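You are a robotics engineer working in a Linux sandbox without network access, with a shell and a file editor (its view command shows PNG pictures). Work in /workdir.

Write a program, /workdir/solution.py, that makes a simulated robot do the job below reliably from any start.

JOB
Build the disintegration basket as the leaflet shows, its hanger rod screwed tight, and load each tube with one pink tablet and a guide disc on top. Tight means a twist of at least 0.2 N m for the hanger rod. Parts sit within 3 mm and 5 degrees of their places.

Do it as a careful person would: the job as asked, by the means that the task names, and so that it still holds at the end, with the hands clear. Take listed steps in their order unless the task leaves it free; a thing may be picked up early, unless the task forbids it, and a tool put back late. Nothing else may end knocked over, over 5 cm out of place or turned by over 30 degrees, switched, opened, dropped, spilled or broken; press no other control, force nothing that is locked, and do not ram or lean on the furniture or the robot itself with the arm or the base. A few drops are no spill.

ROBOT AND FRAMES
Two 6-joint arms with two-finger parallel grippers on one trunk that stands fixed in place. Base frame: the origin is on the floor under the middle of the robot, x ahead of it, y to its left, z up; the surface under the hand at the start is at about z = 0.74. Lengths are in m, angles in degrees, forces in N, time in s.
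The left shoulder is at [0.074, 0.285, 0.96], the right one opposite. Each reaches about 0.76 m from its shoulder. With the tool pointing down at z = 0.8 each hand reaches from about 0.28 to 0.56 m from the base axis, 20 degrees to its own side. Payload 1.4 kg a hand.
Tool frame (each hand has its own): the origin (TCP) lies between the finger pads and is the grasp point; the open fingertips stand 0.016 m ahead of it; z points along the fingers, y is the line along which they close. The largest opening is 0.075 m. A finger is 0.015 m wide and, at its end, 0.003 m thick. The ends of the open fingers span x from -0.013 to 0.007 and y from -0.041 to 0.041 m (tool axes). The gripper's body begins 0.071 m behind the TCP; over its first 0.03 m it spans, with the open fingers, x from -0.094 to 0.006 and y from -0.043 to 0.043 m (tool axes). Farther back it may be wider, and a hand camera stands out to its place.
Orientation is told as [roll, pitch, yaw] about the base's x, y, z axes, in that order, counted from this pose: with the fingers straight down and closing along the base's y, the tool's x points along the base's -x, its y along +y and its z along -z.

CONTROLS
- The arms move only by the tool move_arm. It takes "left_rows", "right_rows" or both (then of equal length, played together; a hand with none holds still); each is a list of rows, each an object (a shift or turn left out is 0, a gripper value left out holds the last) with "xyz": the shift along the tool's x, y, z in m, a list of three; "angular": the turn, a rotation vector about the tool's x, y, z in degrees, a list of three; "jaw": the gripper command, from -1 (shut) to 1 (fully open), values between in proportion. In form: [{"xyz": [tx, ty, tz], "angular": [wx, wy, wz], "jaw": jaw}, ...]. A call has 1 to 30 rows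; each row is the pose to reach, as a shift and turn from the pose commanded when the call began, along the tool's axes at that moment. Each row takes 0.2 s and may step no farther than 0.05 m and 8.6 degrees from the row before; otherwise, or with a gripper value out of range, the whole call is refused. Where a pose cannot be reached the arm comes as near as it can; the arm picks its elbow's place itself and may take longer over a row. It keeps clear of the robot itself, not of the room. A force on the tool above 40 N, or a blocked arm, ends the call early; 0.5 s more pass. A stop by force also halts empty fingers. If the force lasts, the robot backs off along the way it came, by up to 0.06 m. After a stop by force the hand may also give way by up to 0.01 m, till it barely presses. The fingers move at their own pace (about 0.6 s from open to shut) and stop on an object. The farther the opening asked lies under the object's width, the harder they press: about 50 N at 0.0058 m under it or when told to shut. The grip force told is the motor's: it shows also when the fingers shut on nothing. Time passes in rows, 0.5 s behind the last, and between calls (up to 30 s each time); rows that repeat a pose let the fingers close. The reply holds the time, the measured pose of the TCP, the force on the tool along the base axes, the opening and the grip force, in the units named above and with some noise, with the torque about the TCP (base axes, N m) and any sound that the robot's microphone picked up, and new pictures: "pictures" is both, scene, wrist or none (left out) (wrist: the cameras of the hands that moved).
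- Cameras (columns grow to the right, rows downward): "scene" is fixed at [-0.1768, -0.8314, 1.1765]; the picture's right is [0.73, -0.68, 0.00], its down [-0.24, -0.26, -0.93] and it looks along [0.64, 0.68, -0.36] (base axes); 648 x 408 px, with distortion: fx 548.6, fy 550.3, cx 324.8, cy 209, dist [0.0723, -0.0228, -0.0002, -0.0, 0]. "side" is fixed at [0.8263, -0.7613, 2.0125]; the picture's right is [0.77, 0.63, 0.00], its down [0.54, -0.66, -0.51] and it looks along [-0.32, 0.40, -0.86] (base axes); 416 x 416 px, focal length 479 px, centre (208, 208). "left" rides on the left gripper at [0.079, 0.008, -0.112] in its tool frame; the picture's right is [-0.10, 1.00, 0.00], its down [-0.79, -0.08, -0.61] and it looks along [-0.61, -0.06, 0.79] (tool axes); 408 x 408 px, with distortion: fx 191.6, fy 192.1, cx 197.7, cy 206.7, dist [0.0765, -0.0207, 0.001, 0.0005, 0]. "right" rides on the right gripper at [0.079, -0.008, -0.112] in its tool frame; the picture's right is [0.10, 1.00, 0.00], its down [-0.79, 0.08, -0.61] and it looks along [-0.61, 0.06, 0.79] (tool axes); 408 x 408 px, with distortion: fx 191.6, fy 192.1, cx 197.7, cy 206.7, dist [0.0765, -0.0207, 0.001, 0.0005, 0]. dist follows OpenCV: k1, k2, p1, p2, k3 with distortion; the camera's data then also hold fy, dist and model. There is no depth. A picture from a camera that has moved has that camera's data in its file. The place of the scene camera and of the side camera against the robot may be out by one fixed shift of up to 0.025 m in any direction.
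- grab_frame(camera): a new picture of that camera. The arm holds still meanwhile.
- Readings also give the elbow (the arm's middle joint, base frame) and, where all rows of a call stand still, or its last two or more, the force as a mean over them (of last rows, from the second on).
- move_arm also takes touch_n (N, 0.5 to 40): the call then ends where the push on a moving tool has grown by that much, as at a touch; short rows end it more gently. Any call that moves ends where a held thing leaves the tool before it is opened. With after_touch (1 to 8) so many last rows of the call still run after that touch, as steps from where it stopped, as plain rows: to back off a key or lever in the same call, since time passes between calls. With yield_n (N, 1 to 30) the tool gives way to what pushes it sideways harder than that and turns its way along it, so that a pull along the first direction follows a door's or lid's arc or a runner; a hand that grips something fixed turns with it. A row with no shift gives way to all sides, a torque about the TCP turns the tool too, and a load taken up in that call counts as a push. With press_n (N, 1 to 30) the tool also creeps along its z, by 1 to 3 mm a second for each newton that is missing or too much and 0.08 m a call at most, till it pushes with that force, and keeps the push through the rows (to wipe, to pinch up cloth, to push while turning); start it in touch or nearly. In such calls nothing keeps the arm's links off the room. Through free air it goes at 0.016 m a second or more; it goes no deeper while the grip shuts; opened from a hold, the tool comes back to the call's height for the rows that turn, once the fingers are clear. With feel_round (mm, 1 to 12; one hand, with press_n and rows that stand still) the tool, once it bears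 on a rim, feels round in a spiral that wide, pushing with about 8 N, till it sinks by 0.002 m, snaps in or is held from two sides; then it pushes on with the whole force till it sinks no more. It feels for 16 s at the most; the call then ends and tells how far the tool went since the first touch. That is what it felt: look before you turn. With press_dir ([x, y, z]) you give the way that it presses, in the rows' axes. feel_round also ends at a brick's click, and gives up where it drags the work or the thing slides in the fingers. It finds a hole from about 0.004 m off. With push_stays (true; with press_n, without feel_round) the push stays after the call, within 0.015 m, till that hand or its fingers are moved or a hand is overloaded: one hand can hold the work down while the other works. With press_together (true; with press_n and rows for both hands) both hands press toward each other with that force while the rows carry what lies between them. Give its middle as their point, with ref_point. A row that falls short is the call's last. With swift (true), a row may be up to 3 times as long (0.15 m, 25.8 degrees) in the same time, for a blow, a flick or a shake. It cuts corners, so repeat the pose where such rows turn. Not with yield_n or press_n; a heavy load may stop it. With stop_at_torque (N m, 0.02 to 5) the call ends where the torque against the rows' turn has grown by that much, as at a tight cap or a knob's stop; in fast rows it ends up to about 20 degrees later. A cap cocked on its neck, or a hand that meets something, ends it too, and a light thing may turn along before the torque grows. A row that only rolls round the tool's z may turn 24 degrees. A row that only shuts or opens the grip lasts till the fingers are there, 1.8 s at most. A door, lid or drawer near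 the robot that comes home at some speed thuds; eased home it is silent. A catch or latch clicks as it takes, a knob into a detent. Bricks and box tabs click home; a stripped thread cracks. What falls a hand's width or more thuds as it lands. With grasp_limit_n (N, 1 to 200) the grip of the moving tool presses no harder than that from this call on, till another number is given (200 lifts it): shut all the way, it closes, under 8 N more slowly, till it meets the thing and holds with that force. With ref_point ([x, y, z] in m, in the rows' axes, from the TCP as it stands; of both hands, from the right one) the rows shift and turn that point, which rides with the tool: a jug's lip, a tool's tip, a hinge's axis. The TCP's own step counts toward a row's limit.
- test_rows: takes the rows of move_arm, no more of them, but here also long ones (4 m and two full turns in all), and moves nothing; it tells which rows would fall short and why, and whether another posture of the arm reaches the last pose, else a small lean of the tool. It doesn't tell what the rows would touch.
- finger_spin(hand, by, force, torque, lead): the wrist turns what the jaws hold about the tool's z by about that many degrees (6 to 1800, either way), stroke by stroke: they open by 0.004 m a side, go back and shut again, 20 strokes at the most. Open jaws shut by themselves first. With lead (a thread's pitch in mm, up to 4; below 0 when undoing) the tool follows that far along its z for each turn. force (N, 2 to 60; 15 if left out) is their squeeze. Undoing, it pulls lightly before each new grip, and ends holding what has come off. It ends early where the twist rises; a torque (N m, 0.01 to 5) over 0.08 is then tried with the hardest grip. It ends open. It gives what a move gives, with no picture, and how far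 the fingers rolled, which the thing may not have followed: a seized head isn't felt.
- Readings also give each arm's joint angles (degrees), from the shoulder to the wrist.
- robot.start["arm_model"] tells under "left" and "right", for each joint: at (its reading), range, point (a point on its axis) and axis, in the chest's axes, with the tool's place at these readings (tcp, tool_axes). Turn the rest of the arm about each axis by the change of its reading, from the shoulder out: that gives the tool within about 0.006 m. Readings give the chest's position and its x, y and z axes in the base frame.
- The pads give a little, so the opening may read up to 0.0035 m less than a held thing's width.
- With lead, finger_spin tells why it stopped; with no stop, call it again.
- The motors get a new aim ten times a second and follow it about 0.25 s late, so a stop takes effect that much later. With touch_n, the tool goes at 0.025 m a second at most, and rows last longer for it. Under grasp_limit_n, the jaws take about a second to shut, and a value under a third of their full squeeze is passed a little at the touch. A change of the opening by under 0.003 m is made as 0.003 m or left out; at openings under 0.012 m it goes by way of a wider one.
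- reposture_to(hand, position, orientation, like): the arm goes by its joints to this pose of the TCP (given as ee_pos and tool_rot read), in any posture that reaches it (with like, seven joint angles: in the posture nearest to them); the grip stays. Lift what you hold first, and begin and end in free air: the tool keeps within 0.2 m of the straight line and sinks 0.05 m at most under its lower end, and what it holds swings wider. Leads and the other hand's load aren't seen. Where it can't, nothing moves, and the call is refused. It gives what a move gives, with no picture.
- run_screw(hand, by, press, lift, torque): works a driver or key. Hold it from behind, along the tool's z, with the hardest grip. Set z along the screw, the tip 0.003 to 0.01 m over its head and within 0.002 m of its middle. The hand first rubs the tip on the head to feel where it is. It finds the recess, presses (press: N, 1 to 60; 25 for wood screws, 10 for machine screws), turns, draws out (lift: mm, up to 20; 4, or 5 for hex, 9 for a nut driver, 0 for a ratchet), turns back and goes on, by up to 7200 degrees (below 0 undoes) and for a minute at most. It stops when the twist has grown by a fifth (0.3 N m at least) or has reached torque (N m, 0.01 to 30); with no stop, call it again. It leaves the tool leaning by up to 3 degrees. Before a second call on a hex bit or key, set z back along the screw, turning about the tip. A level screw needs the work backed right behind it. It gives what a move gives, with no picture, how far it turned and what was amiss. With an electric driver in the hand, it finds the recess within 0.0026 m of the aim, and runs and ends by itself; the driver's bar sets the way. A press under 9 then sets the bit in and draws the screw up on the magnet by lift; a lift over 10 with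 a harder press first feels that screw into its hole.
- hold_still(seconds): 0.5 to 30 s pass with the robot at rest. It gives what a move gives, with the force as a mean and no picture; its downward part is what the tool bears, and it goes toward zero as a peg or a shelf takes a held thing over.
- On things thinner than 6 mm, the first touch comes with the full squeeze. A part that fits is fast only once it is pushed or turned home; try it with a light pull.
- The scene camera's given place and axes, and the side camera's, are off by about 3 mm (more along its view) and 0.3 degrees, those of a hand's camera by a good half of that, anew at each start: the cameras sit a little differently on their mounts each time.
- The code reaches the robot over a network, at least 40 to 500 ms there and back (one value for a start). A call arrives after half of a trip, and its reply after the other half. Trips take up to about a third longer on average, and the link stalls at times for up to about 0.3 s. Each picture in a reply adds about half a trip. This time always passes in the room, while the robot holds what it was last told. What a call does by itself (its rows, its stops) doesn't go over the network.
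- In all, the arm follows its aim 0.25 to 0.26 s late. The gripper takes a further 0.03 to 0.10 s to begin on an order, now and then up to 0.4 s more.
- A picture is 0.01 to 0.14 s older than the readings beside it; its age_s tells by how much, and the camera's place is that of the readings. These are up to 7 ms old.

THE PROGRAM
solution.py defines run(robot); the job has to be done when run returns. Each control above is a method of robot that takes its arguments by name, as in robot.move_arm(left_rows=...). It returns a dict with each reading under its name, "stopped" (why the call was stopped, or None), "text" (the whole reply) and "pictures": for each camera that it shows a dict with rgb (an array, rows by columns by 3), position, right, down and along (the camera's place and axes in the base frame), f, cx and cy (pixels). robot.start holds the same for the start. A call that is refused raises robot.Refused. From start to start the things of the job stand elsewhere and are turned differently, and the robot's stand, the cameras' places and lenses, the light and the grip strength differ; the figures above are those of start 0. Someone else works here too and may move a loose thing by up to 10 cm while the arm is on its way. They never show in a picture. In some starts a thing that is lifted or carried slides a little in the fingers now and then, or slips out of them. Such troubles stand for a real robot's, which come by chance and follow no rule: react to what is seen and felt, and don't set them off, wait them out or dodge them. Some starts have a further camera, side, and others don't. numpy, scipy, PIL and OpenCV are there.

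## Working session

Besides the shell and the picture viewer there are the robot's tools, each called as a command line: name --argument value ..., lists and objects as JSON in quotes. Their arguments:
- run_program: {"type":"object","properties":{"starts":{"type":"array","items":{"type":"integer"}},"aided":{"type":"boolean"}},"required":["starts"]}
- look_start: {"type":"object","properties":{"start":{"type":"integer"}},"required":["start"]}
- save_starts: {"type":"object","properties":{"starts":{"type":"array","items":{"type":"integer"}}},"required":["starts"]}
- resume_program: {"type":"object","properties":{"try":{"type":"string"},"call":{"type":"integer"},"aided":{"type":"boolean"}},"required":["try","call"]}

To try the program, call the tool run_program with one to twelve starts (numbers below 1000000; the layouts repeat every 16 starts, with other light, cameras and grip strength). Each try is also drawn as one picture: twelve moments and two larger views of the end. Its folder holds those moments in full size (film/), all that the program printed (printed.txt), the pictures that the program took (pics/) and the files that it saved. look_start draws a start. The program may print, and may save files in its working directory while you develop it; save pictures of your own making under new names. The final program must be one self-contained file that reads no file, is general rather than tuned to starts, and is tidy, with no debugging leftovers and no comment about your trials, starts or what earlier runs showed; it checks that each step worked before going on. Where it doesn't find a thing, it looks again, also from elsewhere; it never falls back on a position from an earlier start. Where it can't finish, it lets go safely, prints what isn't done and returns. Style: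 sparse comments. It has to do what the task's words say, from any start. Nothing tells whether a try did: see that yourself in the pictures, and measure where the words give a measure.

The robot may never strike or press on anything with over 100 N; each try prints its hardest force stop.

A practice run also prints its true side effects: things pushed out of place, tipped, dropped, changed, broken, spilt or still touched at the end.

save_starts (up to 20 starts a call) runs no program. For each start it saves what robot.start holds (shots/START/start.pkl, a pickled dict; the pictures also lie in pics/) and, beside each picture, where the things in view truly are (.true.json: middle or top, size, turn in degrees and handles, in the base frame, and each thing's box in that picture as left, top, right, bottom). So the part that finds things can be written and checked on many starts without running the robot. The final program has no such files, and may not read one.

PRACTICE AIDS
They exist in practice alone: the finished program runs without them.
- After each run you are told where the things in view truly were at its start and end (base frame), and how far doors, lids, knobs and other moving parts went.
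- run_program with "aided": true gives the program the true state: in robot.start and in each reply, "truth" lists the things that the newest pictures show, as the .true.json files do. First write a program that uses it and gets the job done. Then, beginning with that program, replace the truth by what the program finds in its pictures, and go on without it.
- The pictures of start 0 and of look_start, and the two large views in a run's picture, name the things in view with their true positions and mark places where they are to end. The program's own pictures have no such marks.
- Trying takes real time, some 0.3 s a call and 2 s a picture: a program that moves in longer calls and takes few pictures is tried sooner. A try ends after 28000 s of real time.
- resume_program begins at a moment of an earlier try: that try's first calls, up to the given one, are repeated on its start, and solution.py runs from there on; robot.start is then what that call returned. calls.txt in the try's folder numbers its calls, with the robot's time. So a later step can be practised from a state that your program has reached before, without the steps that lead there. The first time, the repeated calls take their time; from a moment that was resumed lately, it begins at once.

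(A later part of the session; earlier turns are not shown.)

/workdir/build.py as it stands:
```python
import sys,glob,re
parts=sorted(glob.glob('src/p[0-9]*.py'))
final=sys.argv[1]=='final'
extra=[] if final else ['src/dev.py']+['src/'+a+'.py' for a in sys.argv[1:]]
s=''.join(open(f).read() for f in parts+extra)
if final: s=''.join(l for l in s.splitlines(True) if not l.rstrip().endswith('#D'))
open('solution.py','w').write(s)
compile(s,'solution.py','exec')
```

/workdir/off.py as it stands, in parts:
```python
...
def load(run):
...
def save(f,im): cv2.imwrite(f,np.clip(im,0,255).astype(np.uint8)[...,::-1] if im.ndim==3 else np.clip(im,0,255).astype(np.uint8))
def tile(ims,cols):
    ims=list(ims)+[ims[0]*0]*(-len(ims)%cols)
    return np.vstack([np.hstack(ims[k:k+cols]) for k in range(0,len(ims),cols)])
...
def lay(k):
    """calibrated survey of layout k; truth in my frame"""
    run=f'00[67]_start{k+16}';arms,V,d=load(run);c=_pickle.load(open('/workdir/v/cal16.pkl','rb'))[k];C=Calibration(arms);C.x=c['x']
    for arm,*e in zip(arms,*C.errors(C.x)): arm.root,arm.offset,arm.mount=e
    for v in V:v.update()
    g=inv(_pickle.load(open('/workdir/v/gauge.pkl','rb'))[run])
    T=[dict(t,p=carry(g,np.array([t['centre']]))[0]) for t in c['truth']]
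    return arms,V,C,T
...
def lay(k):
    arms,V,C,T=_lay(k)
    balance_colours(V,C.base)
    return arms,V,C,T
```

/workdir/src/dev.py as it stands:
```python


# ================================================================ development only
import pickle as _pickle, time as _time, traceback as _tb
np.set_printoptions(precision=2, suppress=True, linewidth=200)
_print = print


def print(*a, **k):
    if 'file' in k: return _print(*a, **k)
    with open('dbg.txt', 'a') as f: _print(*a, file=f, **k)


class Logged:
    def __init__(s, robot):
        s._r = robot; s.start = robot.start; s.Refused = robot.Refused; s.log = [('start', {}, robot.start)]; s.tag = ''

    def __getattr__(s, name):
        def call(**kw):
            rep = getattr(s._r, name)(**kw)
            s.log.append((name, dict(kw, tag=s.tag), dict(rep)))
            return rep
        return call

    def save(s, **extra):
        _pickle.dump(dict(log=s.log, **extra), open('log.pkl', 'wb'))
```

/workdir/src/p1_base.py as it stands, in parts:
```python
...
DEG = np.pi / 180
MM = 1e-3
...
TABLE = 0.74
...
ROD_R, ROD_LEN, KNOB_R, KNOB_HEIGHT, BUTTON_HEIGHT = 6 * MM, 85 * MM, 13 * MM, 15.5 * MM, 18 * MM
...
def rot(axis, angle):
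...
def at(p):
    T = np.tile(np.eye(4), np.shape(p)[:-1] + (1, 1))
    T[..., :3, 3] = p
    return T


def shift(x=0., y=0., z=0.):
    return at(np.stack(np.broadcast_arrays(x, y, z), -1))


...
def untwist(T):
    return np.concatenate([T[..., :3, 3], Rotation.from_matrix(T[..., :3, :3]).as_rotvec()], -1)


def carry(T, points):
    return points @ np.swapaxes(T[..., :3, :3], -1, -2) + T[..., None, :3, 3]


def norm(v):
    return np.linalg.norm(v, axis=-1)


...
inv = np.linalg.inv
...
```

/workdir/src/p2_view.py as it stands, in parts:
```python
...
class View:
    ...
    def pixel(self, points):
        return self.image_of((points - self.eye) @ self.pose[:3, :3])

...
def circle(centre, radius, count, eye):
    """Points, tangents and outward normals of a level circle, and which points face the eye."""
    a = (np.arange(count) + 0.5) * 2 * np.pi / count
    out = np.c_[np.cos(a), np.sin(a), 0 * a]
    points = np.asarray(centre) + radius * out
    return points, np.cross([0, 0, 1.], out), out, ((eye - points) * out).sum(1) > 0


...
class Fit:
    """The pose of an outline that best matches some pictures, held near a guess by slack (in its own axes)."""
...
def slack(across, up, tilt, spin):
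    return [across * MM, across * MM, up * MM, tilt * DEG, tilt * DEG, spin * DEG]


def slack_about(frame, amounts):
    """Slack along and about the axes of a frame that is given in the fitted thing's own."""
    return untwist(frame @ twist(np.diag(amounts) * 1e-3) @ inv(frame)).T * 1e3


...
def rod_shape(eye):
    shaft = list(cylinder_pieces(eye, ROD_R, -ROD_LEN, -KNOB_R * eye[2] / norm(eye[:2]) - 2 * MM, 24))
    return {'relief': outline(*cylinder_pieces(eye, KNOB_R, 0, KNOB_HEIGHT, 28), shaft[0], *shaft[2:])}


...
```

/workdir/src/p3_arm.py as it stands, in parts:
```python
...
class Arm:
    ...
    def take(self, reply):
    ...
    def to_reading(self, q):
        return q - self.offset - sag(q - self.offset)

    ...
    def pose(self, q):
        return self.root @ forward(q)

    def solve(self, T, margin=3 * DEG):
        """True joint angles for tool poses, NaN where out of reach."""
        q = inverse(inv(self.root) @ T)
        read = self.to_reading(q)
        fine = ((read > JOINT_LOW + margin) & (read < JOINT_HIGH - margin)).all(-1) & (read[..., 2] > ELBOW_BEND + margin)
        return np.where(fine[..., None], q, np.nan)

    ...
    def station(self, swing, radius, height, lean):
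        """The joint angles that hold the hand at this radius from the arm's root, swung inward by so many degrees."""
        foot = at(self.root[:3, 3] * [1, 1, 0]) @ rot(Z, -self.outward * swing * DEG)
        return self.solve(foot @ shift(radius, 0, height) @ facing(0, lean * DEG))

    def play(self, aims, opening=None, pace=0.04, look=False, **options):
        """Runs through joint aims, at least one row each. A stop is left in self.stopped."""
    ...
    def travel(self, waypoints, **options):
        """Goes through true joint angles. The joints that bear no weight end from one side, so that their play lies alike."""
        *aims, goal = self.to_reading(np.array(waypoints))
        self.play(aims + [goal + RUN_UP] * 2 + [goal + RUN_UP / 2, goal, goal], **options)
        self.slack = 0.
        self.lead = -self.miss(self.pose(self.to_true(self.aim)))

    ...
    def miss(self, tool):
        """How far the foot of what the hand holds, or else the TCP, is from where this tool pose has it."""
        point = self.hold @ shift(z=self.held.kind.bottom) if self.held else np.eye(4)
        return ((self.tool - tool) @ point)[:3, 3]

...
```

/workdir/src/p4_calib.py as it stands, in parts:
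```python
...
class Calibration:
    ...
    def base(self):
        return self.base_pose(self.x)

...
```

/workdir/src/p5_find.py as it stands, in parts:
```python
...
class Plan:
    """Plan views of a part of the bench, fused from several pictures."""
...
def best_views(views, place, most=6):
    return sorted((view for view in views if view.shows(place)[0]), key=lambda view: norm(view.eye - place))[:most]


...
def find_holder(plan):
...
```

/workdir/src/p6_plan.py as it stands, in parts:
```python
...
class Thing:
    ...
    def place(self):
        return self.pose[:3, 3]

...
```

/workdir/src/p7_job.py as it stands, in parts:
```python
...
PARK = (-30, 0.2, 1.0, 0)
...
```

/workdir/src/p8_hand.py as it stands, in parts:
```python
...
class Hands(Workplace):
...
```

```bash
cd /workdir; cat > t21.py <<'E'
exec(open('off.py').read())
d=_pickle.load(open('runs/013_start33/log.pkl','rb'));L=d['log']
print(L[20][2]['text']); print(list(L[20][2].keys()))
print(L[20][1])
d=_pickle.load(open('runs/012_start33/log.pkl','rb'));L=d['log']
for i in range(1,len(L)):
    n,kw,r=L[i];p=L[i-1][2]
    for s in ('left','right'):
        rows=kw.get(s+'_rows')
        if rows and max(abs(np.array([x['xyz'] for x in rows])).max(),0)<1e-9 and s+'_ee_pos' in p:
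            print(i,s,len(rows),(np.array(r[s+'_ee_pos'])-p[s+'_ee_pos'])*1e3,np.array(r[s+'_tool_rot'])-p[s+'_tool_rot'],rows[0].get('jaw'))
E
python3 t21.py
```

```text
time: 45.4
left_ee_pos: [0.3622, 0.3008, 0.9317]
left_tool_rot: [-0.2, -0.6, 0.0]
left_wrist_force: [0.0, 0.6, 0.7]
left_torque: [-0.01, 0.05, 0.0]
left_width: 0.0
left_finger_force: 42.3
left_joint angles: [-0.3, 16.5, 0.0, 96.5, 66.4, 89.7, -0.3]
left_elbow: [0.155, 0.3001, 1.213]
right_ee_pos: [0.235, -0.3998, 0.9997]
right_tool_rot: [0.0, -0.1, -30.3]
right_wrist_force: [1.4, 0.3, -0.4]
right_torque: [0.0, -0.03, -0.02]
right_width: 0.0
right_finger_force: 38.6
right_joint angles: [-29.8, -5.8, 0.0, 105.7, 80.0, 90.0, 0.5]
right_elbow: [0.054, -0.297, 1.223]
left joints allow a turn about the tool's z of: [120.0, -120.0]
chest position: [-0.0001, -0.0001, 0.9601]
chest axes: [[1.0, 0.0, 0.0], [0.0, 1.0, 0.0], [0.0, 0.0, 1.0]]
['stopped', 'text', 'time', 'left_ee_pos', 'left_tool_rot', 'left_wrist_force', 'left_torque', 'left_width', 'left_finger_force', 'left_joint angles', 'left_elbow', 'right_ee_pos', 'right_tool_rot', 'right_wrist_force', 'right_torque', 'right_width', 'right_finger_force', 'right_joint angles', 'right_elbow', "left joints allow a turn about the tool's z of", 'chest position', 'chest axes', 'truth', 'pictures']
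{'left_rows': [{'xyz': [-0.0012359954676338658, 0.001535834356075802, -0.007477411190262812], 'angular': [0.49426322234400916, -0.3077242973829425, 0.0013341275749196703]}, {'xyz': [-0.0022537212534700646, 0.00308839937154197, -0.014993840264674523], 'angular': [0.9831651350607108, -0.6239770203162401, 0.005323079846180379]}, {'xyz': [-0.0022537212534700646, 0.00308839937154197, -0.014993840264674523], 'angular': [0.9831651350607108, -0.6239770203162401, 0.005323079846180379]}, {'xyz': [-0.00226176761685587, 0.0015164026875011385, -0.007491917511846056], 'angular': [0.49430259058222253, -0.308979180090451, 0.0013396810207019552]}, {'xyz': [-0.002153264285488954, 0.00046755966301089747, -0.002502951310152334], 'angular': [0.16539135067880079, -0.10376115368778986, 0.00015275572047345395]}, {'xyz': [-0.00206494054071904, -5.653559815625047e-05, -1.2786605228846948e-05], 'angular': [4.817550564640084e-05, -0.002595415219709995, -1.3756008331545403e-07]}, {'xyz': [-0.00206494054071904, -5.653559815625047e-05, -1.2786605228846948e-05], 'angular': [4.817550564640084e-05, -0.002595415219709995, -1.3756008331545403e-07]}], 'tag': ''}
19 right 1 [0.  0.1 0.2] [0.  0.1 0. ] None
98 right 1 [-0.4 -0.3 -0.9] [-0.1  0.1  0. ] -0.039999999999999813
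```

```bash
cd /workdir; cat > src/x_3.py <<'E'


def run(robot):
    robot = Logged(robot)
    w = Hands(robot)
    try:
        for arm in w.arms:
            arm.travel([arm.station(*PARK)], opening=0)
        arm = w.arms[0]
        T = arm.pose(arm.station(10, .42, .93, 10))
        arm.travel([arm.solve(shift(z=.025) @ T)])
        R = rot(Z, -arm.reading[0])[:3, :3]
        Q = lambda z: arm.to_reading(arm.solve(shift(z=z * MM) @ T))
        def say(t, z=0): print(t, R @ arm.miss(shift(z=z * MM) @ T) * 1e3, 'dq', (arm.reading - arm.aim) / DEG, arm.reply['left_wrist_force'], arm.reply['time'])
        for k in range(8):
            arm.play([Q(15), Q(15), Q(7), Q(2), Q(0), Q(0)]); say('hop')
        for k in range(5):
            arm.play([Q(0), Q(0)]); say('still')
        for k in range(3):
            arm.take(robot.hold_still(seconds=5)); say('hold')
        for k in range(8):
            arm.play([Q(15), Q(15), Q(10), Q(7), Q(5), Q(4), Q(3), Q(2.5), Q(2), Q(1.5), Q(1), Q(.5), Q(0), Q(0)]); say('slow')
        for k in range(8):
            arm.play([Q(15), Q(15), Q(0), Q(0)]); say('fast')
        for z in np.arange(-.5, -8.1, -.5):
            arm.play([Q(z)]); say('step', z)
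        for z in np.arange(-7.5, 8.1, .5):
            arm.play([Q(z)]); say('stepup', z)
    except Exception:
        _tb.print_exc(file=__import__('sys').stdout)
    robot.save()
E
python3 build.py x_3
```

```text
(no output)
```

run_program --starts '[33]' --aided true

```text
start 33: the program ran to its end; ended at 151 s after 83 calls; force stops 0; side effects: none; picture: runs/014_start33/film.png
truly, at the start (base frame, m): basket tube middle [0.637, 0.297, 0.779], turned 123.0 degrees; pink test tablet middle [0.325, 0.004, 0.743], turned 130.0 degrees; guide disc middle [0.389, -0.171, 0.759], turned -77.0 degrees; basket tube middle [0.428, 0.116, 0.779], turned 140.0 degrees; pink test tablet middle [0.528, -0.242, 0.743], turned 159.0 degrees; guide disc middle [0.399, -0.216, 0.759], turned -77.0 degrees; basket tube middle [0.596, -0.061, 0.779], turned 158.0 degrees; pink test tablet middle [0.503, -0.126, 0.743], turned 41.0 degrees; guide disc middle [0.41, -0.261, 0.759], turned -77.0 degrees; basket tube middle [0.52, 0.389, 0.779], turned 62.0 degrees; pink test tablet middle [0.373, -0.252, 0.749], turned -6.0 degrees; guide disc middle [0.42, -0.306, 0.759], turned -77.0 degrees; basket tube middle [0.276, 0.033, 0.779], turned -45.0 degrees; pink test tablet middle [0.266, -0.331, 0.743], turned -142.0 degrees; guide disc middle [0.43, -0.351, 0.759], turned -77.0 degrees; basket tube middle [0.5, 0.103, 0.779], turned -65.0 degrees
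truly, at the end (base frame, m): basket tube middle [0.637, 0.297, 0.779], turned 123.0 degrees; pink test tablet middle [0.325, 0.004, 0.743], turned 130.0 degrees; guide disc middle [0.389, -0.171, 0.759], turned -77.0 degrees; basket tube middle [0.428, 0.116, 0.779], turned 140.0 degrees; pink test tablet middle [0.528, -0.242, 0.743], turned 159.0 degrees; guide disc middle [0.399, -0.216, 0.759], turned -77.0 degrees; basket tube middle [0.596, -0.061, 0.779], turned 158.0 degrees; pink test tablet middle [0.503, -0.126, 0.743], turned 41.0 degrees; guide disc middle [0.41, -0.261, 0.759], turned -77.0 degrees; basket tube middle [0.52, 0.389, 0.779], turned 62.0 degrees; pink test tablet middle [0.373, -0.252, 0.749], turned -6.0 degrees; guide disc middle [0.42, -0.306, 0.759], turned -77.0 degrees; basket tube middle [0.276, 0.033, 0.779], turned -45.0 degrees; pink test tablet middle [0.266, -0.331, 0.743], turned -142.0 degrees; guide disc middle [0.43, -0.351, 0.759], turned -77.0 degrees; basket tube middle [0.5, 0.103, 0.779], turned -65.0 degrees
```

```bash
cd /workdir; cat runs/014_start33/dbg.txt
```

```text
hop [0.33 0.7  2.74] dq [ 0.24 -0.14 -0.39  0.33  0.33  0.14] [1.2, 0.7, 0.5] 12.7
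hop [0.75 0.72 2.93] dq [ 0.22 -0.03 -0.61  0.44  0.34  0.21] [0.5, -0.1, 1.6] 14.8
hop [-0.    0.71  1.84] dq [ 0.26 -0.01 -0.4   0.4   0.33  0.15] [0.3, 0.3, 0.6] 17.0
hop [-0.8   0.41  1.24] dq [ 0.17 -0.11 -0.11  0.31  0.31  0.07] [1.6, -0.4, 0.4] 19.1
hop [-0.48  0.27  0.34] dq [ 0.15 -0.13  0.13 -0.01  0.31  0.05] [1.7, 0.7, 1.0] 21.2
hop [ 0.49 -0.07  1.53] dq [ 0.11  0.01 -0.36  0.25  0.32  0.1 ] [1.9, 1.0, 0.7] 23.4
hop [ 0.18 -0.07  1.73] dq [ 0.11  0.04 -0.46  0.41  0.32  0.11] [2.0, 0.8, 1.4] 25.6
hop [ 0.01 -0.08  0.73] dq [ 0.16  0.11 -0.34  0.32  0.31  0.06] [1.8, 0.9, 1.5] 27.7
still [ 0.01 -0.08  0.73] dq [ 0.16  0.11 -0.34  0.32  0.31  0.06] [1.3, 0.0, 0.3] 29.1
still [ 0.01 -0.08  0.63] dq [ 0.16  0.11 -0.31  0.3   0.31  0.06] [1.3, -0.5, 1.2] 30.4
still [-0.09 -0.08  0.63] dq [ 0.16  0.08 -0.27  0.28  0.31  0.06] [2.4, -0.8, 0.7] 31.7
still [-0.09 -0.08  0.63] dq [ 0.16  0.08 -0.27  0.28  0.31  0.06] [1.9, 0.3, -0.3] 33.2
still [-0.08 -0.08  0.63] dq [ 0.16  0.2  -0.45  0.45  0.31  0.06] [2.2, -1.3, 0.5] 34.6
hold [-0.18 -0.08  0.53] dq [ 0.16  0.17 -0.39  0.41  0.31  0.06] [1.4, -0.8, 0.3] 40.5
hold [-0.28 -0.08  0.43] dq [ 0.16  0.14 -0.32  0.37  0.31  0.06] [1.2, -0.9, 0.3] 46.5
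hold [-0.38 -0.08  0.43] dq [ 0.15  0.12 -0.28  0.36  0.31  0.05] [1.1, 0.6, 0.7] 52.4
slow [-0.49 -0.24 -0.16] dq [ 0.08  0.09 -0.1   0.21  0.31  0.08] [1.4, 0.7, 1.6] 56.1
slow [ 0.28 -0.26  1.03] dq [ 0.12  0.18 -0.52  0.43  0.3   0.02] [0.7, 0.0, 1.5] 59.9
slow [ 0.24 -0.32  1.53] dq [ 0.07  0.17 -0.61  0.54  0.31  0.07] [-0.6, 0.2, -0.1] 63.6
slow [ 0.11 -0.32  0.63] dq [ 0.17  0.25 -0.53  0.48  0.31  0.07] [1.6, 0.0, 1.0] 67.3
slow [-0.23 -0.31  0.53] dq [ 0.11  0.16 -0.37  0.4   0.32  0.11] [1.6, -0.7, 0.9] 71.1
slow [ 0.59 -0.31  1.13] dq [ 0.11  0.15 -0.49  0.34  0.32  0.11] [0.9, -0.1, 0.0] 74.8
slow [-0.51 -0.34  0.84] dq [ 0.1   0.08 -0.32  0.43  0.3  -0.  ] [1.5, 0.7, 0.4] 78.6
slow [ 0.58 -0.33  2.13] dq [ 0.12  0.15 -0.71  0.56  0.3   0.02] [1.1, 0.2, 1.1] 82.4
fast [-0.04 -0.32  1.93] dq [ 0.29  0.1  -0.59  0.59  0.32  0.08] [9.1, -1.9, 2.1] 84.1
fast [ 0.05 -0.33  1.23] dq [ 0.14  0.12 -0.46  0.44  0.31  0.04] [1.4, -0.4, 0.3] 85.8
fast [-1.12 -0.31 -1.36] dq [0.09 0.15 0.07 0.17 0.32 0.09] [1.8, -0.7, 0.8] 87.6
fast [-1.33 -0.69 -1.26] dq [0.02 0.1  0.14 0.16 0.3  0.02] [1.6, -0.2, 0.2] 89.3
fast [-0.12 -0.7   0.63] dq [ 0.11  0.08 -0.26  0.28  0.3   0.01] [2.3, -0.5, 2.2] 91.0
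fast [-0.51 -0.7   0.34] dq [ 0.1   0.08 -0.21  0.32  0.3  -0.  ] [1.9, -0.5, 1.2] 92.7
fast [ 0.49 -0.7   1.13] dq [ 0.11  0.12 -0.45  0.32  0.3   0.01] [-0.4, -0.5, 1.4] 94.4
fast [-0.37 -0.69  0.43] dq [ 0.14  0.12 -0.29  0.36  0.31  0.04] [1.5, -0.4, 1.5] 96.2
step [-0.37 -0.69  0.93] dq [ 0.14  0.12 -0.4   0.47  0.31  0.04] [2.1, -0.6, 0.7] 97.4
step [-0.43 -0.7   0.74] dq [ 0.11  0.1  -0.33  0.42  0.3   0.01] [1.6, -0.7, 1.6] 98.6
step [-0.41 -0.7   0.23] dq [ 0.09  0.11 -0.23  0.31  0.3  -0.01] [1.9, 0.0, 0.4] 99.7
step [-0.5  -0.68  0.74] dq [ 0.08  0.08 -0.3   0.41  0.31  0.08] [1.9, 0.1, 1.0] 100.8
step [-0.83 -0.69 -0.06] dq [ 0.26  0.11 -0.16  0.34  0.31  0.05] [-3.2, 0.5, -0.3] 101.9
step [-0.69 -0.69  0.44] dq [ 0.15  0.15 -0.33  0.47  0.31  0.05] [1.2, -0.2, 0.2] 103.0
step [-0.27 -0.68  0.04] dq [ 0.28  0.04 -0.06  0.12  0.31  0.08] [10.7, -2.2, 2.1] 104.2
step [-0.33 -0.68 -0.37] dq [ 0.17  0.24 -0.3   0.35  0.31  0.07] [2.1, 0.1, 1.5] 105.3
step [-0.48 -0.69 -0.17] dq [ 0.13  0.2  -0.28  0.37  0.3   0.03] [2.3, -0.3, 0.4] 106.5
step [-0.48 -0.69  0.13] dq [ 0.13  0.2  -0.35  0.44  0.3   0.03] [-1.1, 0.5, -0.1] 107.6
step [ 0.12 -0.7   0.63] dq [ 0.13  0.13 -0.35  0.31  0.3   0.03] [2.0, -0.5, 0.5] 108.8
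step [ 0.12 -0.7   1.13] dq [ 0.13  0.13 -0.46  0.42  0.3   0.03] [0.7, 0.2, -0.1] 110.0
step [ 0.02 -0.7   1.63] dq [ 0.12  0.1  -0.52  0.52  0.3   0.02] [1.2, 0.0, 0.7] 111.1
step [-0.29 -1.11  0.13] dq [-0.03  0.14 -0.25  0.3   0.29 -0.03] [-4.2, 1.0, -1.7] 112.2
step [-0.8  -1.1  -0.16] dq [0.12 0.01 0.02 0.16 0.3  0.02] [10.1, -1.2, 1.9] 113.4
step [-0.88 -1.08  0.04] dq [ 0.1  -0.01  0.01  0.19  0.32  0.1 ] [2.0, -0.2, 0.7] 114.5
stepup [-0.88 -1.08 -0.56] dq [ 0.1  -0.    0.14  0.06  0.32  0.1 ] [2.3, -0.1, 0.8] 115.6
stepup [-0.88 -1.08 -1.06] dq [ 0.1   0.    0.24 -0.05  0.32  0.1 ] [1.6, -0.6, 1.0] 116.7
stepup [-0.94 -1.08 -1.46] dq [0.07 0.1  0.18 0.01 0.31 0.07] [2.1, -0.3, -0.3] 117.9
stepup [-0.88 -1.1  -2.06] dq [ 0.1   0.01  0.46 -0.27  0.3   0.  ] [-1.8, 0.4, -0.8] 119.0
stepup [-0.15 -1.11 -0.87] dq [ 0.09  0.08  0.08 -0.06  0.3  -0.01] [4.9, -0.5, 1.0] 120.1
stepup [-0.62 -1.09 -1.36] dq [ 0.07  0.07  0.2  -0.08  0.31  0.07] [-1.0, 0.4, -0.9] 121.3
stepup [-0.62 -1.09 -1.86] dq [ 0.07  0.07  0.31 -0.19  0.31  0.07] [-0.5, 0.8, -0.7] 122.5
stepup [-0.52 -1.09 -2.36] dq [ 0.07  0.1   0.38 -0.29  0.31  0.07] [0.1, -0.1, -0.1] 123.6
stepup [-0.56 -1.1  -1.46] dq [ 0.03  0.08  0.2  -0.09  0.3   0.03] [-2.5, 0.2, -2.1] 124.7
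stepup [-0.53 -1.11 -2.16] dq [ 0.09  0.1   0.34 -0.25  0.3  -0.01] [-0.8, 0.8, -0.4] 125.9
stepup [ 0.23 -1.1  -0.37] dq [ 0.13  0.17 -0.19  0.11  0.31  0.03] [-1.3, 0.4, -0.6] 127.0
stepup [ 0.03 -1.1  -0.77] dq [ 0.12  0.12 -0.02 -0.01  0.3   0.02] [-2.3, 0.8, -0.9] 128.1
stepup [-0.56 -1.09 -0.36] dq [ 0.04  0.08 -0.03  0.15  0.31  0.04] [-2.1, 0.4, -1.8] 129.3
stepup [-0.49 -1.09 -1.06] dq [0.07 0.1  0.09 0.   0.31 0.07] [-1.4, 0.2, -1.4] 130.5
stepup [-0.15 -1.1  -0.27] dq [ 0.12  0.07 -0.05  0.07  0.3   0.02] [-3.0, 0.6, -1.5] 131.6
stepup [-0.15 -1.1  -0.67] dq [ 0.12  0.07  0.04 -0.02  0.3   0.02] [-1.1, 0.5, -1.8] 132.7
stepup [-0.52 -1.08 -1.06] dq [ 0.1  -0.02  0.28 -0.16  0.32  0.09] [-1.2, 0.3, -0.7] 133.9
stepup [-0.41 -1.08 -1.56] dq [ 0.08  0.01  0.35 -0.26  0.32  0.08] [-1.7, -0.4, 0.3] 135.0
stepup [-0.6  -1.08 -1.46] dq [ 0.08  0.07  0.23 -0.1   0.31  0.08] [-1.4, 0.6, -0.6] 136.2
stepup [ 0.02 -1.09 -0.57] dq [ 0.08  0.12 -0.05  0.03  0.31  0.08] [-2.2, 0.9, -0.4] 137.3
stepup [ 0.02 -1.09 -0.97] dq [ 0.08  0.12  0.04 -0.06  0.31  0.08] [-1.7, 1.1, -0.6] 138.5
stepup [-0.01 -1.09 -1.37] dq [ 0.26  0.11  0.14 -0.16  0.31  0.06] [-8.3, 1.5, -4.3] 139.6
stepup [ 0.28 -1.08 -0.67] dq [ 0.11  0.07  0.04 -0.12  0.32  0.11] [-1.2, 0.0, -0.3] 140.8
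stepup [ 0.11 -1.08 -0.97] dq [ 0.1   0.14  0.   -0.05  0.32  0.09] [-2.3, 0.2, -2.3] 141.9
stepup [ 0.11 -1.08 -1.57] dq [ 0.1   0.14  0.14 -0.18  0.32  0.09] [-2.3, 0.5, -1.2] 143.1
stepup [ 0.33 -1.09 -0.27] dq [ 0.17  0.09 -0.07 -0.02  0.31  0.07] [-2.8, 1.5, -0.5] 144.2
stepup [ 0.33 -1.1   0.53] dq [ 0.02 -0.03 -0.08 -0.    0.3   0.02] [8.6, -1.0, 2.4] 145.4
stepup [-0.28 -1.1  -0.26] dq [0.1  0.04 0.01 0.05 0.3  0.  ] [-1.8, 0.1, -0.7] 146.5
stepup [-0.28 -1.1  -0.76] dq [ 0.1   0.03  0.12 -0.06  0.3   0.  ] [-1.7, -0.3, -1.1] 147.6
stepup [-0.51 -1.08 -0.46] dq [ 0.2   0.09 -0.03  0.14  0.32  0.1 ] [-8.9, 1.5, -3.0] 148.8
stepup [-0.49 -1.1  -0.66] dq [0.11 0.09 0.01 0.09 0.3  0.01] [-2.4, 0.1, -1.7] 149.9
stepup [-0.96 -1.08 -1.06] dq [0.08 0.08 0.12 0.09 0.31 0.08] [0.0, -0.5, -0.3] 151.1
```

```bash
cd /workdir; cat > t21.py <<'E'
exec(open('off.py').read())
d=_pickle.load(open('runs/012_start33/log.pkl','rb'));L=d['log']
for i in list(range(240,len(L))):
    n,kw,r=L[i]
    if 'left_ee_pos' in r: print(i,n,kw['tag'],len(kw.get('left_rows',[])),np.array(r['left_ee_pos'])*1e3,r['left_wrist_force'],r['left_torque'],r['left_width'],r['time'])
E
python3 t21.py; tail -5 runs/012_start33/calls.txt | cut -c1-200; head -3 runs/012_start33/calls.txt | cut -c1-200; ls v | head -80
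```

```text
240 move_arm low 2 [442.2   9.2 864.4] [-1.8, 1.1, -0.3] [-0.03, 0.02, -0.03] 0.0251 458.9
241 move_arm low 2 [442.2   9.2 864.5] [-0.8, 1.0, 0.1] [-0.02, 0.0, -0.03] 0.0251 460.2
243 move_arm low 2 [442.2   9.1 865. ] [-0.8, 1.7, 0.5] [0.01, 0.01, -0.02] 0.0251 462.2
244 move_arm low 2 [442.2   9.  865. ] [-1.0, 1.5, -0.2] [-0.05, -0.02, -0.04] 0.0251 463.5
245 move_arm low 2 [441.6   9.7 864.5] [0.9, -0.3, 0.6] [-0.04, 0.04, -0.01] 0.0251 464.9
247 move_arm low 2 [441.1  10.2 862.3] [1.3, -0.2, 0.8] [0.0, 0.03, -0.03] 0.0251 466.9
248 move_arm low 2 [441.7   9.6 858.7] [-0.3, -0.7, 1.6] [0.03, 0.03, -0.01] 0.0251 468.3
249 move_arm low 2 [441.1   9.5 855. ] [0.0, -0.6, 2.1] [0.01, 0.01, -0.01] 0.0251 469.6
251 move_arm in 4 [441.    9.6 853.8] [0.3, 0.4, 0.7] [0.0, 0.05, -0.03] 0.0319 472.1
252 move_arm in 5 [441.4  11.3 885.1] [1.1, -2.4, -1.3] [-0.01, -0.03, -0.01] 0.0319 474.1
253 move_arm hover 11 [313.7 165.2 814.1] [1.6, 0.4, -1.5] [-0.01, 0.0, -0.03] 0.035 477.5
254 move_arm hover 3 [312.9 165.3 804.6] [0.5, 0.3, 0.8] [0.04, -0.01, -0.04] 0.035 479.3
255 move_arm hover 3 [311.6 165.  793.2] [-0.2, 0.0, 1.9] [0.06, 0.03, 0.04] 0.035 480.8
256 move_arm hover 2 [312.1 165.4 784.1] [-0.6, 0.2, 1.5] [0.02, 0.03, 0.01] 0.035 482.1
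257 move_arm hover 2 [313.2 165.8 780.6] [-0.5, -1.3, 1.2] [0.01, 0.01, 0.01] 0.035 483.5
258 move_arm hover 2 [312.6 165.8 779. ] [-0.1, 0.0, 1.5] [0.05, 0.04, 0.01] 0.035 484.9
260 move_arm at 6 [311.7 166.4 778.4] [-0.5, 0.4, 1.9] [0.02, 0.06, -0.01] 0.0248 488.4
261 move_arm at 5 [308.9 168.6 815.8] [0.8, -1.0, -3.6] [-0.02, -0.07, -0.04] 0.0248 490.4
262 move_arm gate 16 [442.7 -15.5 897.2] [-0.6, 0.2, -0.8] [0.0, 0.0, -0.03] 0.0248 494.9
263 move_arm gate 2 [442.4 -19.3 891.3] [-2.1, 1.5, -1.0] [0.02, 0.03, -0.04] 0.0248 496.5
264 move_arm gate 2 [444.5 -20.1 886.4] [-2.6, 0.8, -0.1] [0.03, 0.02, 0.02] 0.0248 497.8
265 move_arm gate 2 [446.1 -20.  883.5] [-3.9, 2.8, -0.3] [0.0, -0.02, 0.04] 0.0248 499.2
266 move_arm gate 2 [444.9 -19.3 881.2] [1.8, -1.3, 0.6] [-0.02, 0.02, 0.08] 0.0248 500.5
267 move_arm gate 2 [445.2 -18.8 881.1] [0.7, 0.1, -0.1] [0.0, -0.01, 0.04] 0.0248 501.9
268 move_arm gate 2 [446.  -17.2 880.6] [-2.2, 1.6, -1.2] [0.0, 0.0, 0.05] 0.0248 503.2
269 move_arm gate 2 [446.  -17.2 880.8] [1.1, -1.7, -1.1] [0.06, 0.02, 0.04] 0.0248 504.6
270 move_arm gate 2 [446.4 -17.6 881.4] [2.6, -1.8, -0.3] [0.09, 0.01, 0.03] 0.0248 505.9
272 move_arm low 2 [447.8 -18.9 881.6] [0.4, -0.6, -0.5] [0.0, 0.0, 0.05] 0.0248 507.9
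273 move_arm low 2 [447.6 -18.  879.8] [-3.2, 1.7, 0.3] [0.04, 0.06, 0.08] 0.0248 509.3
274 move_arm low 2 [448.  -18.3 877.9] [0.7, -1.4, 1.2] [0.01, 0.02, 0.03] 0.0248 510.6
275 move_arm low 2 [448.1 -18.8 877.4] [1.3, -1.7, 2.4] [0.05, 0.06, 0.02] 0.0248 512.0
276 move_arm low 2 [448.5 -18.9 877.4] [0.5, -0.4, 2.6] [0.05, 0.05, 0.0] 0.0248 513.3
278 move_arm in 4 [448.4 -19.5 876.5] [0.5, -0.6, 1.4] [0.05, 0.03, 0.0] 0.0347 515.9
279 move_arm in 6 [449.8 -19.7 908.7] [-1.5, 1.8, -2.2] [0.0, -0.03, 0.03] 0.0347 518.0
276 513.3 s move_arm
277 513.8 s grab_frame
278 515.9 s move_arm
279 518.0 s move_arm
280 518.5 s grab_frame
1 4.0 s move_arm
2 7.1 s move_arm
3 9.4 s move_arm
a.png
b.png
c.png
cal.pkl
cal16.pkl
gauge.pkl
init.pkl
joint.pkl
joint3.pkl
left.png
o1.txt
o2.txt
poses.pkl
r17.png
r22.png
r26.png
right.png
sc0.png
sc1.png
sc2.png
sc3.png
site0.pkl
site1.pkl
site10.pkl
site11.pkl
site12.pkl
site13.pkl
site14.pkl
site15.pkl
site2.pkl
site3.pkl
site4.pkl
site5.pkl
site6.pkl
site7.pkl
site8.pkl
site9.pkl
```

```bash
cd /workdir; cat t16.py | head -50; cat > t22.py <<'E'
exec(open('off.py').read())
ims=[]
for k in (0,1,2,3,6,8):
    arms,V,C,T=lay(k)
    plan=Plan(V,C.base,-0.27,0.36,0.64)
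    h=[f for f in find_holder(plan) if norm((f.place-C.base[:3,3])[:2])<.45][0]
    g=at([*h.place[:2],TABLE+.004+ROD_LEN])
    vs=best_views(V,g[:3,3],6)
    f=Fit(vs,rod_shape,g,slack_about(shift(z=-.07),slack(1,2,2,.01)),(5,3,2,1.5))
    print(k,f.quality,f.count,untwist(inv(g)@f.pose)[:3]*1e3,untwist(inv(g)@f.pose)[3:]/DEG)
    for v in vs[:2]:
        u=v.pixel(g[:3,3][None]-[0,0,.01])[0].astype(int);S=5
        im=cv2.resize(cv2.getRectSubPix(v.rgb,(64,96),(float(u[0])+.5,float(u[1])+.5)),None,fx=S,fy=S,interpolation=cv2.INTER_CUBIC)*1.5
        pts=rod_shape(carry(inv(f.pose),v.eye[None])[0])['relief'][0]
        for p in (v.pixel(carry(f.pose,pts))-u+[31,47]+.5)*S: cv2.circle(im,tuple(p.round().astype(int).tolist()),1,(255,0,0),-1)
        ims.append(im)
save('v/a.png',tile(ims,6))
E
python3 t22.py
```

```text
exec(open('off.py').read())
import functools
def site(k):
  f=f'v/site{k}.pkl'
  arms,V,C,T=lay(k)
  if not os.path.exists(f):
    P=Plan(V,C.base,-.26,.36,.64)
    tubes=[x.pose for x in find_tubes(P)[:6]];discs=[x.pose for x in find_discs(P)[:6]];lid=find_lid(P)[0].pose
    H=[h for h in find_holder(P) if abs(carry(inv(C.base),h.place[None])[0,1])<.3][0].pose
    S=furniture(P,C.base,[d[:3,3] for d in discs],[p[:3,3] for p in tubes+discs+[lid,H]])
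    tabs=[x.pose for x in find_tablets(P) if min(s.distance(x.place) for s in S if s.half[2]>.04)>.003][:6]
    g=np.nan_to_num(P.fuse('grey',.744))*120
    _pickle.dump((tubes,discs,lid,H,S,tabs,g,P.frame),open(f,'wb'))
  return (arms,C)+_pickle.load(open(f,'rb'))
if __name__=='__main__':
 ims=[]
 for k in range(16):
  arms,C,tubes,discs,lid,H,S,tabs,g,F=site(k)
  I=np.indices(g.shape);pl=(F@shift(I[0]*.002,I[1]*.002,.742))[...,:3,3];im=np.dstack([g]*3)
  for s,c in [(s,(255,0,0)) for s in S]+[(Solid(H,HOLDER),(255,255,0))]:
    im[abs(s.distance(pl)-.002)<.0015]=c
  for L,c in((tubes,(0,255,0)),(discs,(0,0,255)),(tabs,(255,0,255)),([lid],(0,255,255))):
    for p in L: u=carry(inv(F),p[None,:3,3])[0]/.002;cv2.circle(im,(int(u[1]),int(u[0])),8,c,2)
  ims.append(cv2.resize(im[::-1,::-1].astype(np.float32),None,fx=.7,fy=.7,interpolation=cv2.INTER_AREA))
 save('v/a.png',tile(ims,4))
0 0.2956730769230769 246 [ 1.05  1.21 -1.28] [ 0.86 -0.25 -0.  ]
1 0.4033018867924528 342 [-0.94  0.33  2.87] [-0.19  0.76 -0.  ]
2 0.2465277777777778 213 [-1.4  -0.45  2.85] [ 0.76 -0.17  0.  ]
3 0.37448559670781895 273 [ 1.97  1.86 -0.37] [-0.04  2.62 -0.  ]
6 0.43119266055045874 376 [-0.63  0.58  5.12] [-0.8  0.1 -0. ]
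8 0.3633177570093458 311 [1.49 0.73 0.25] [-1.13  2.26  0.  ]
```

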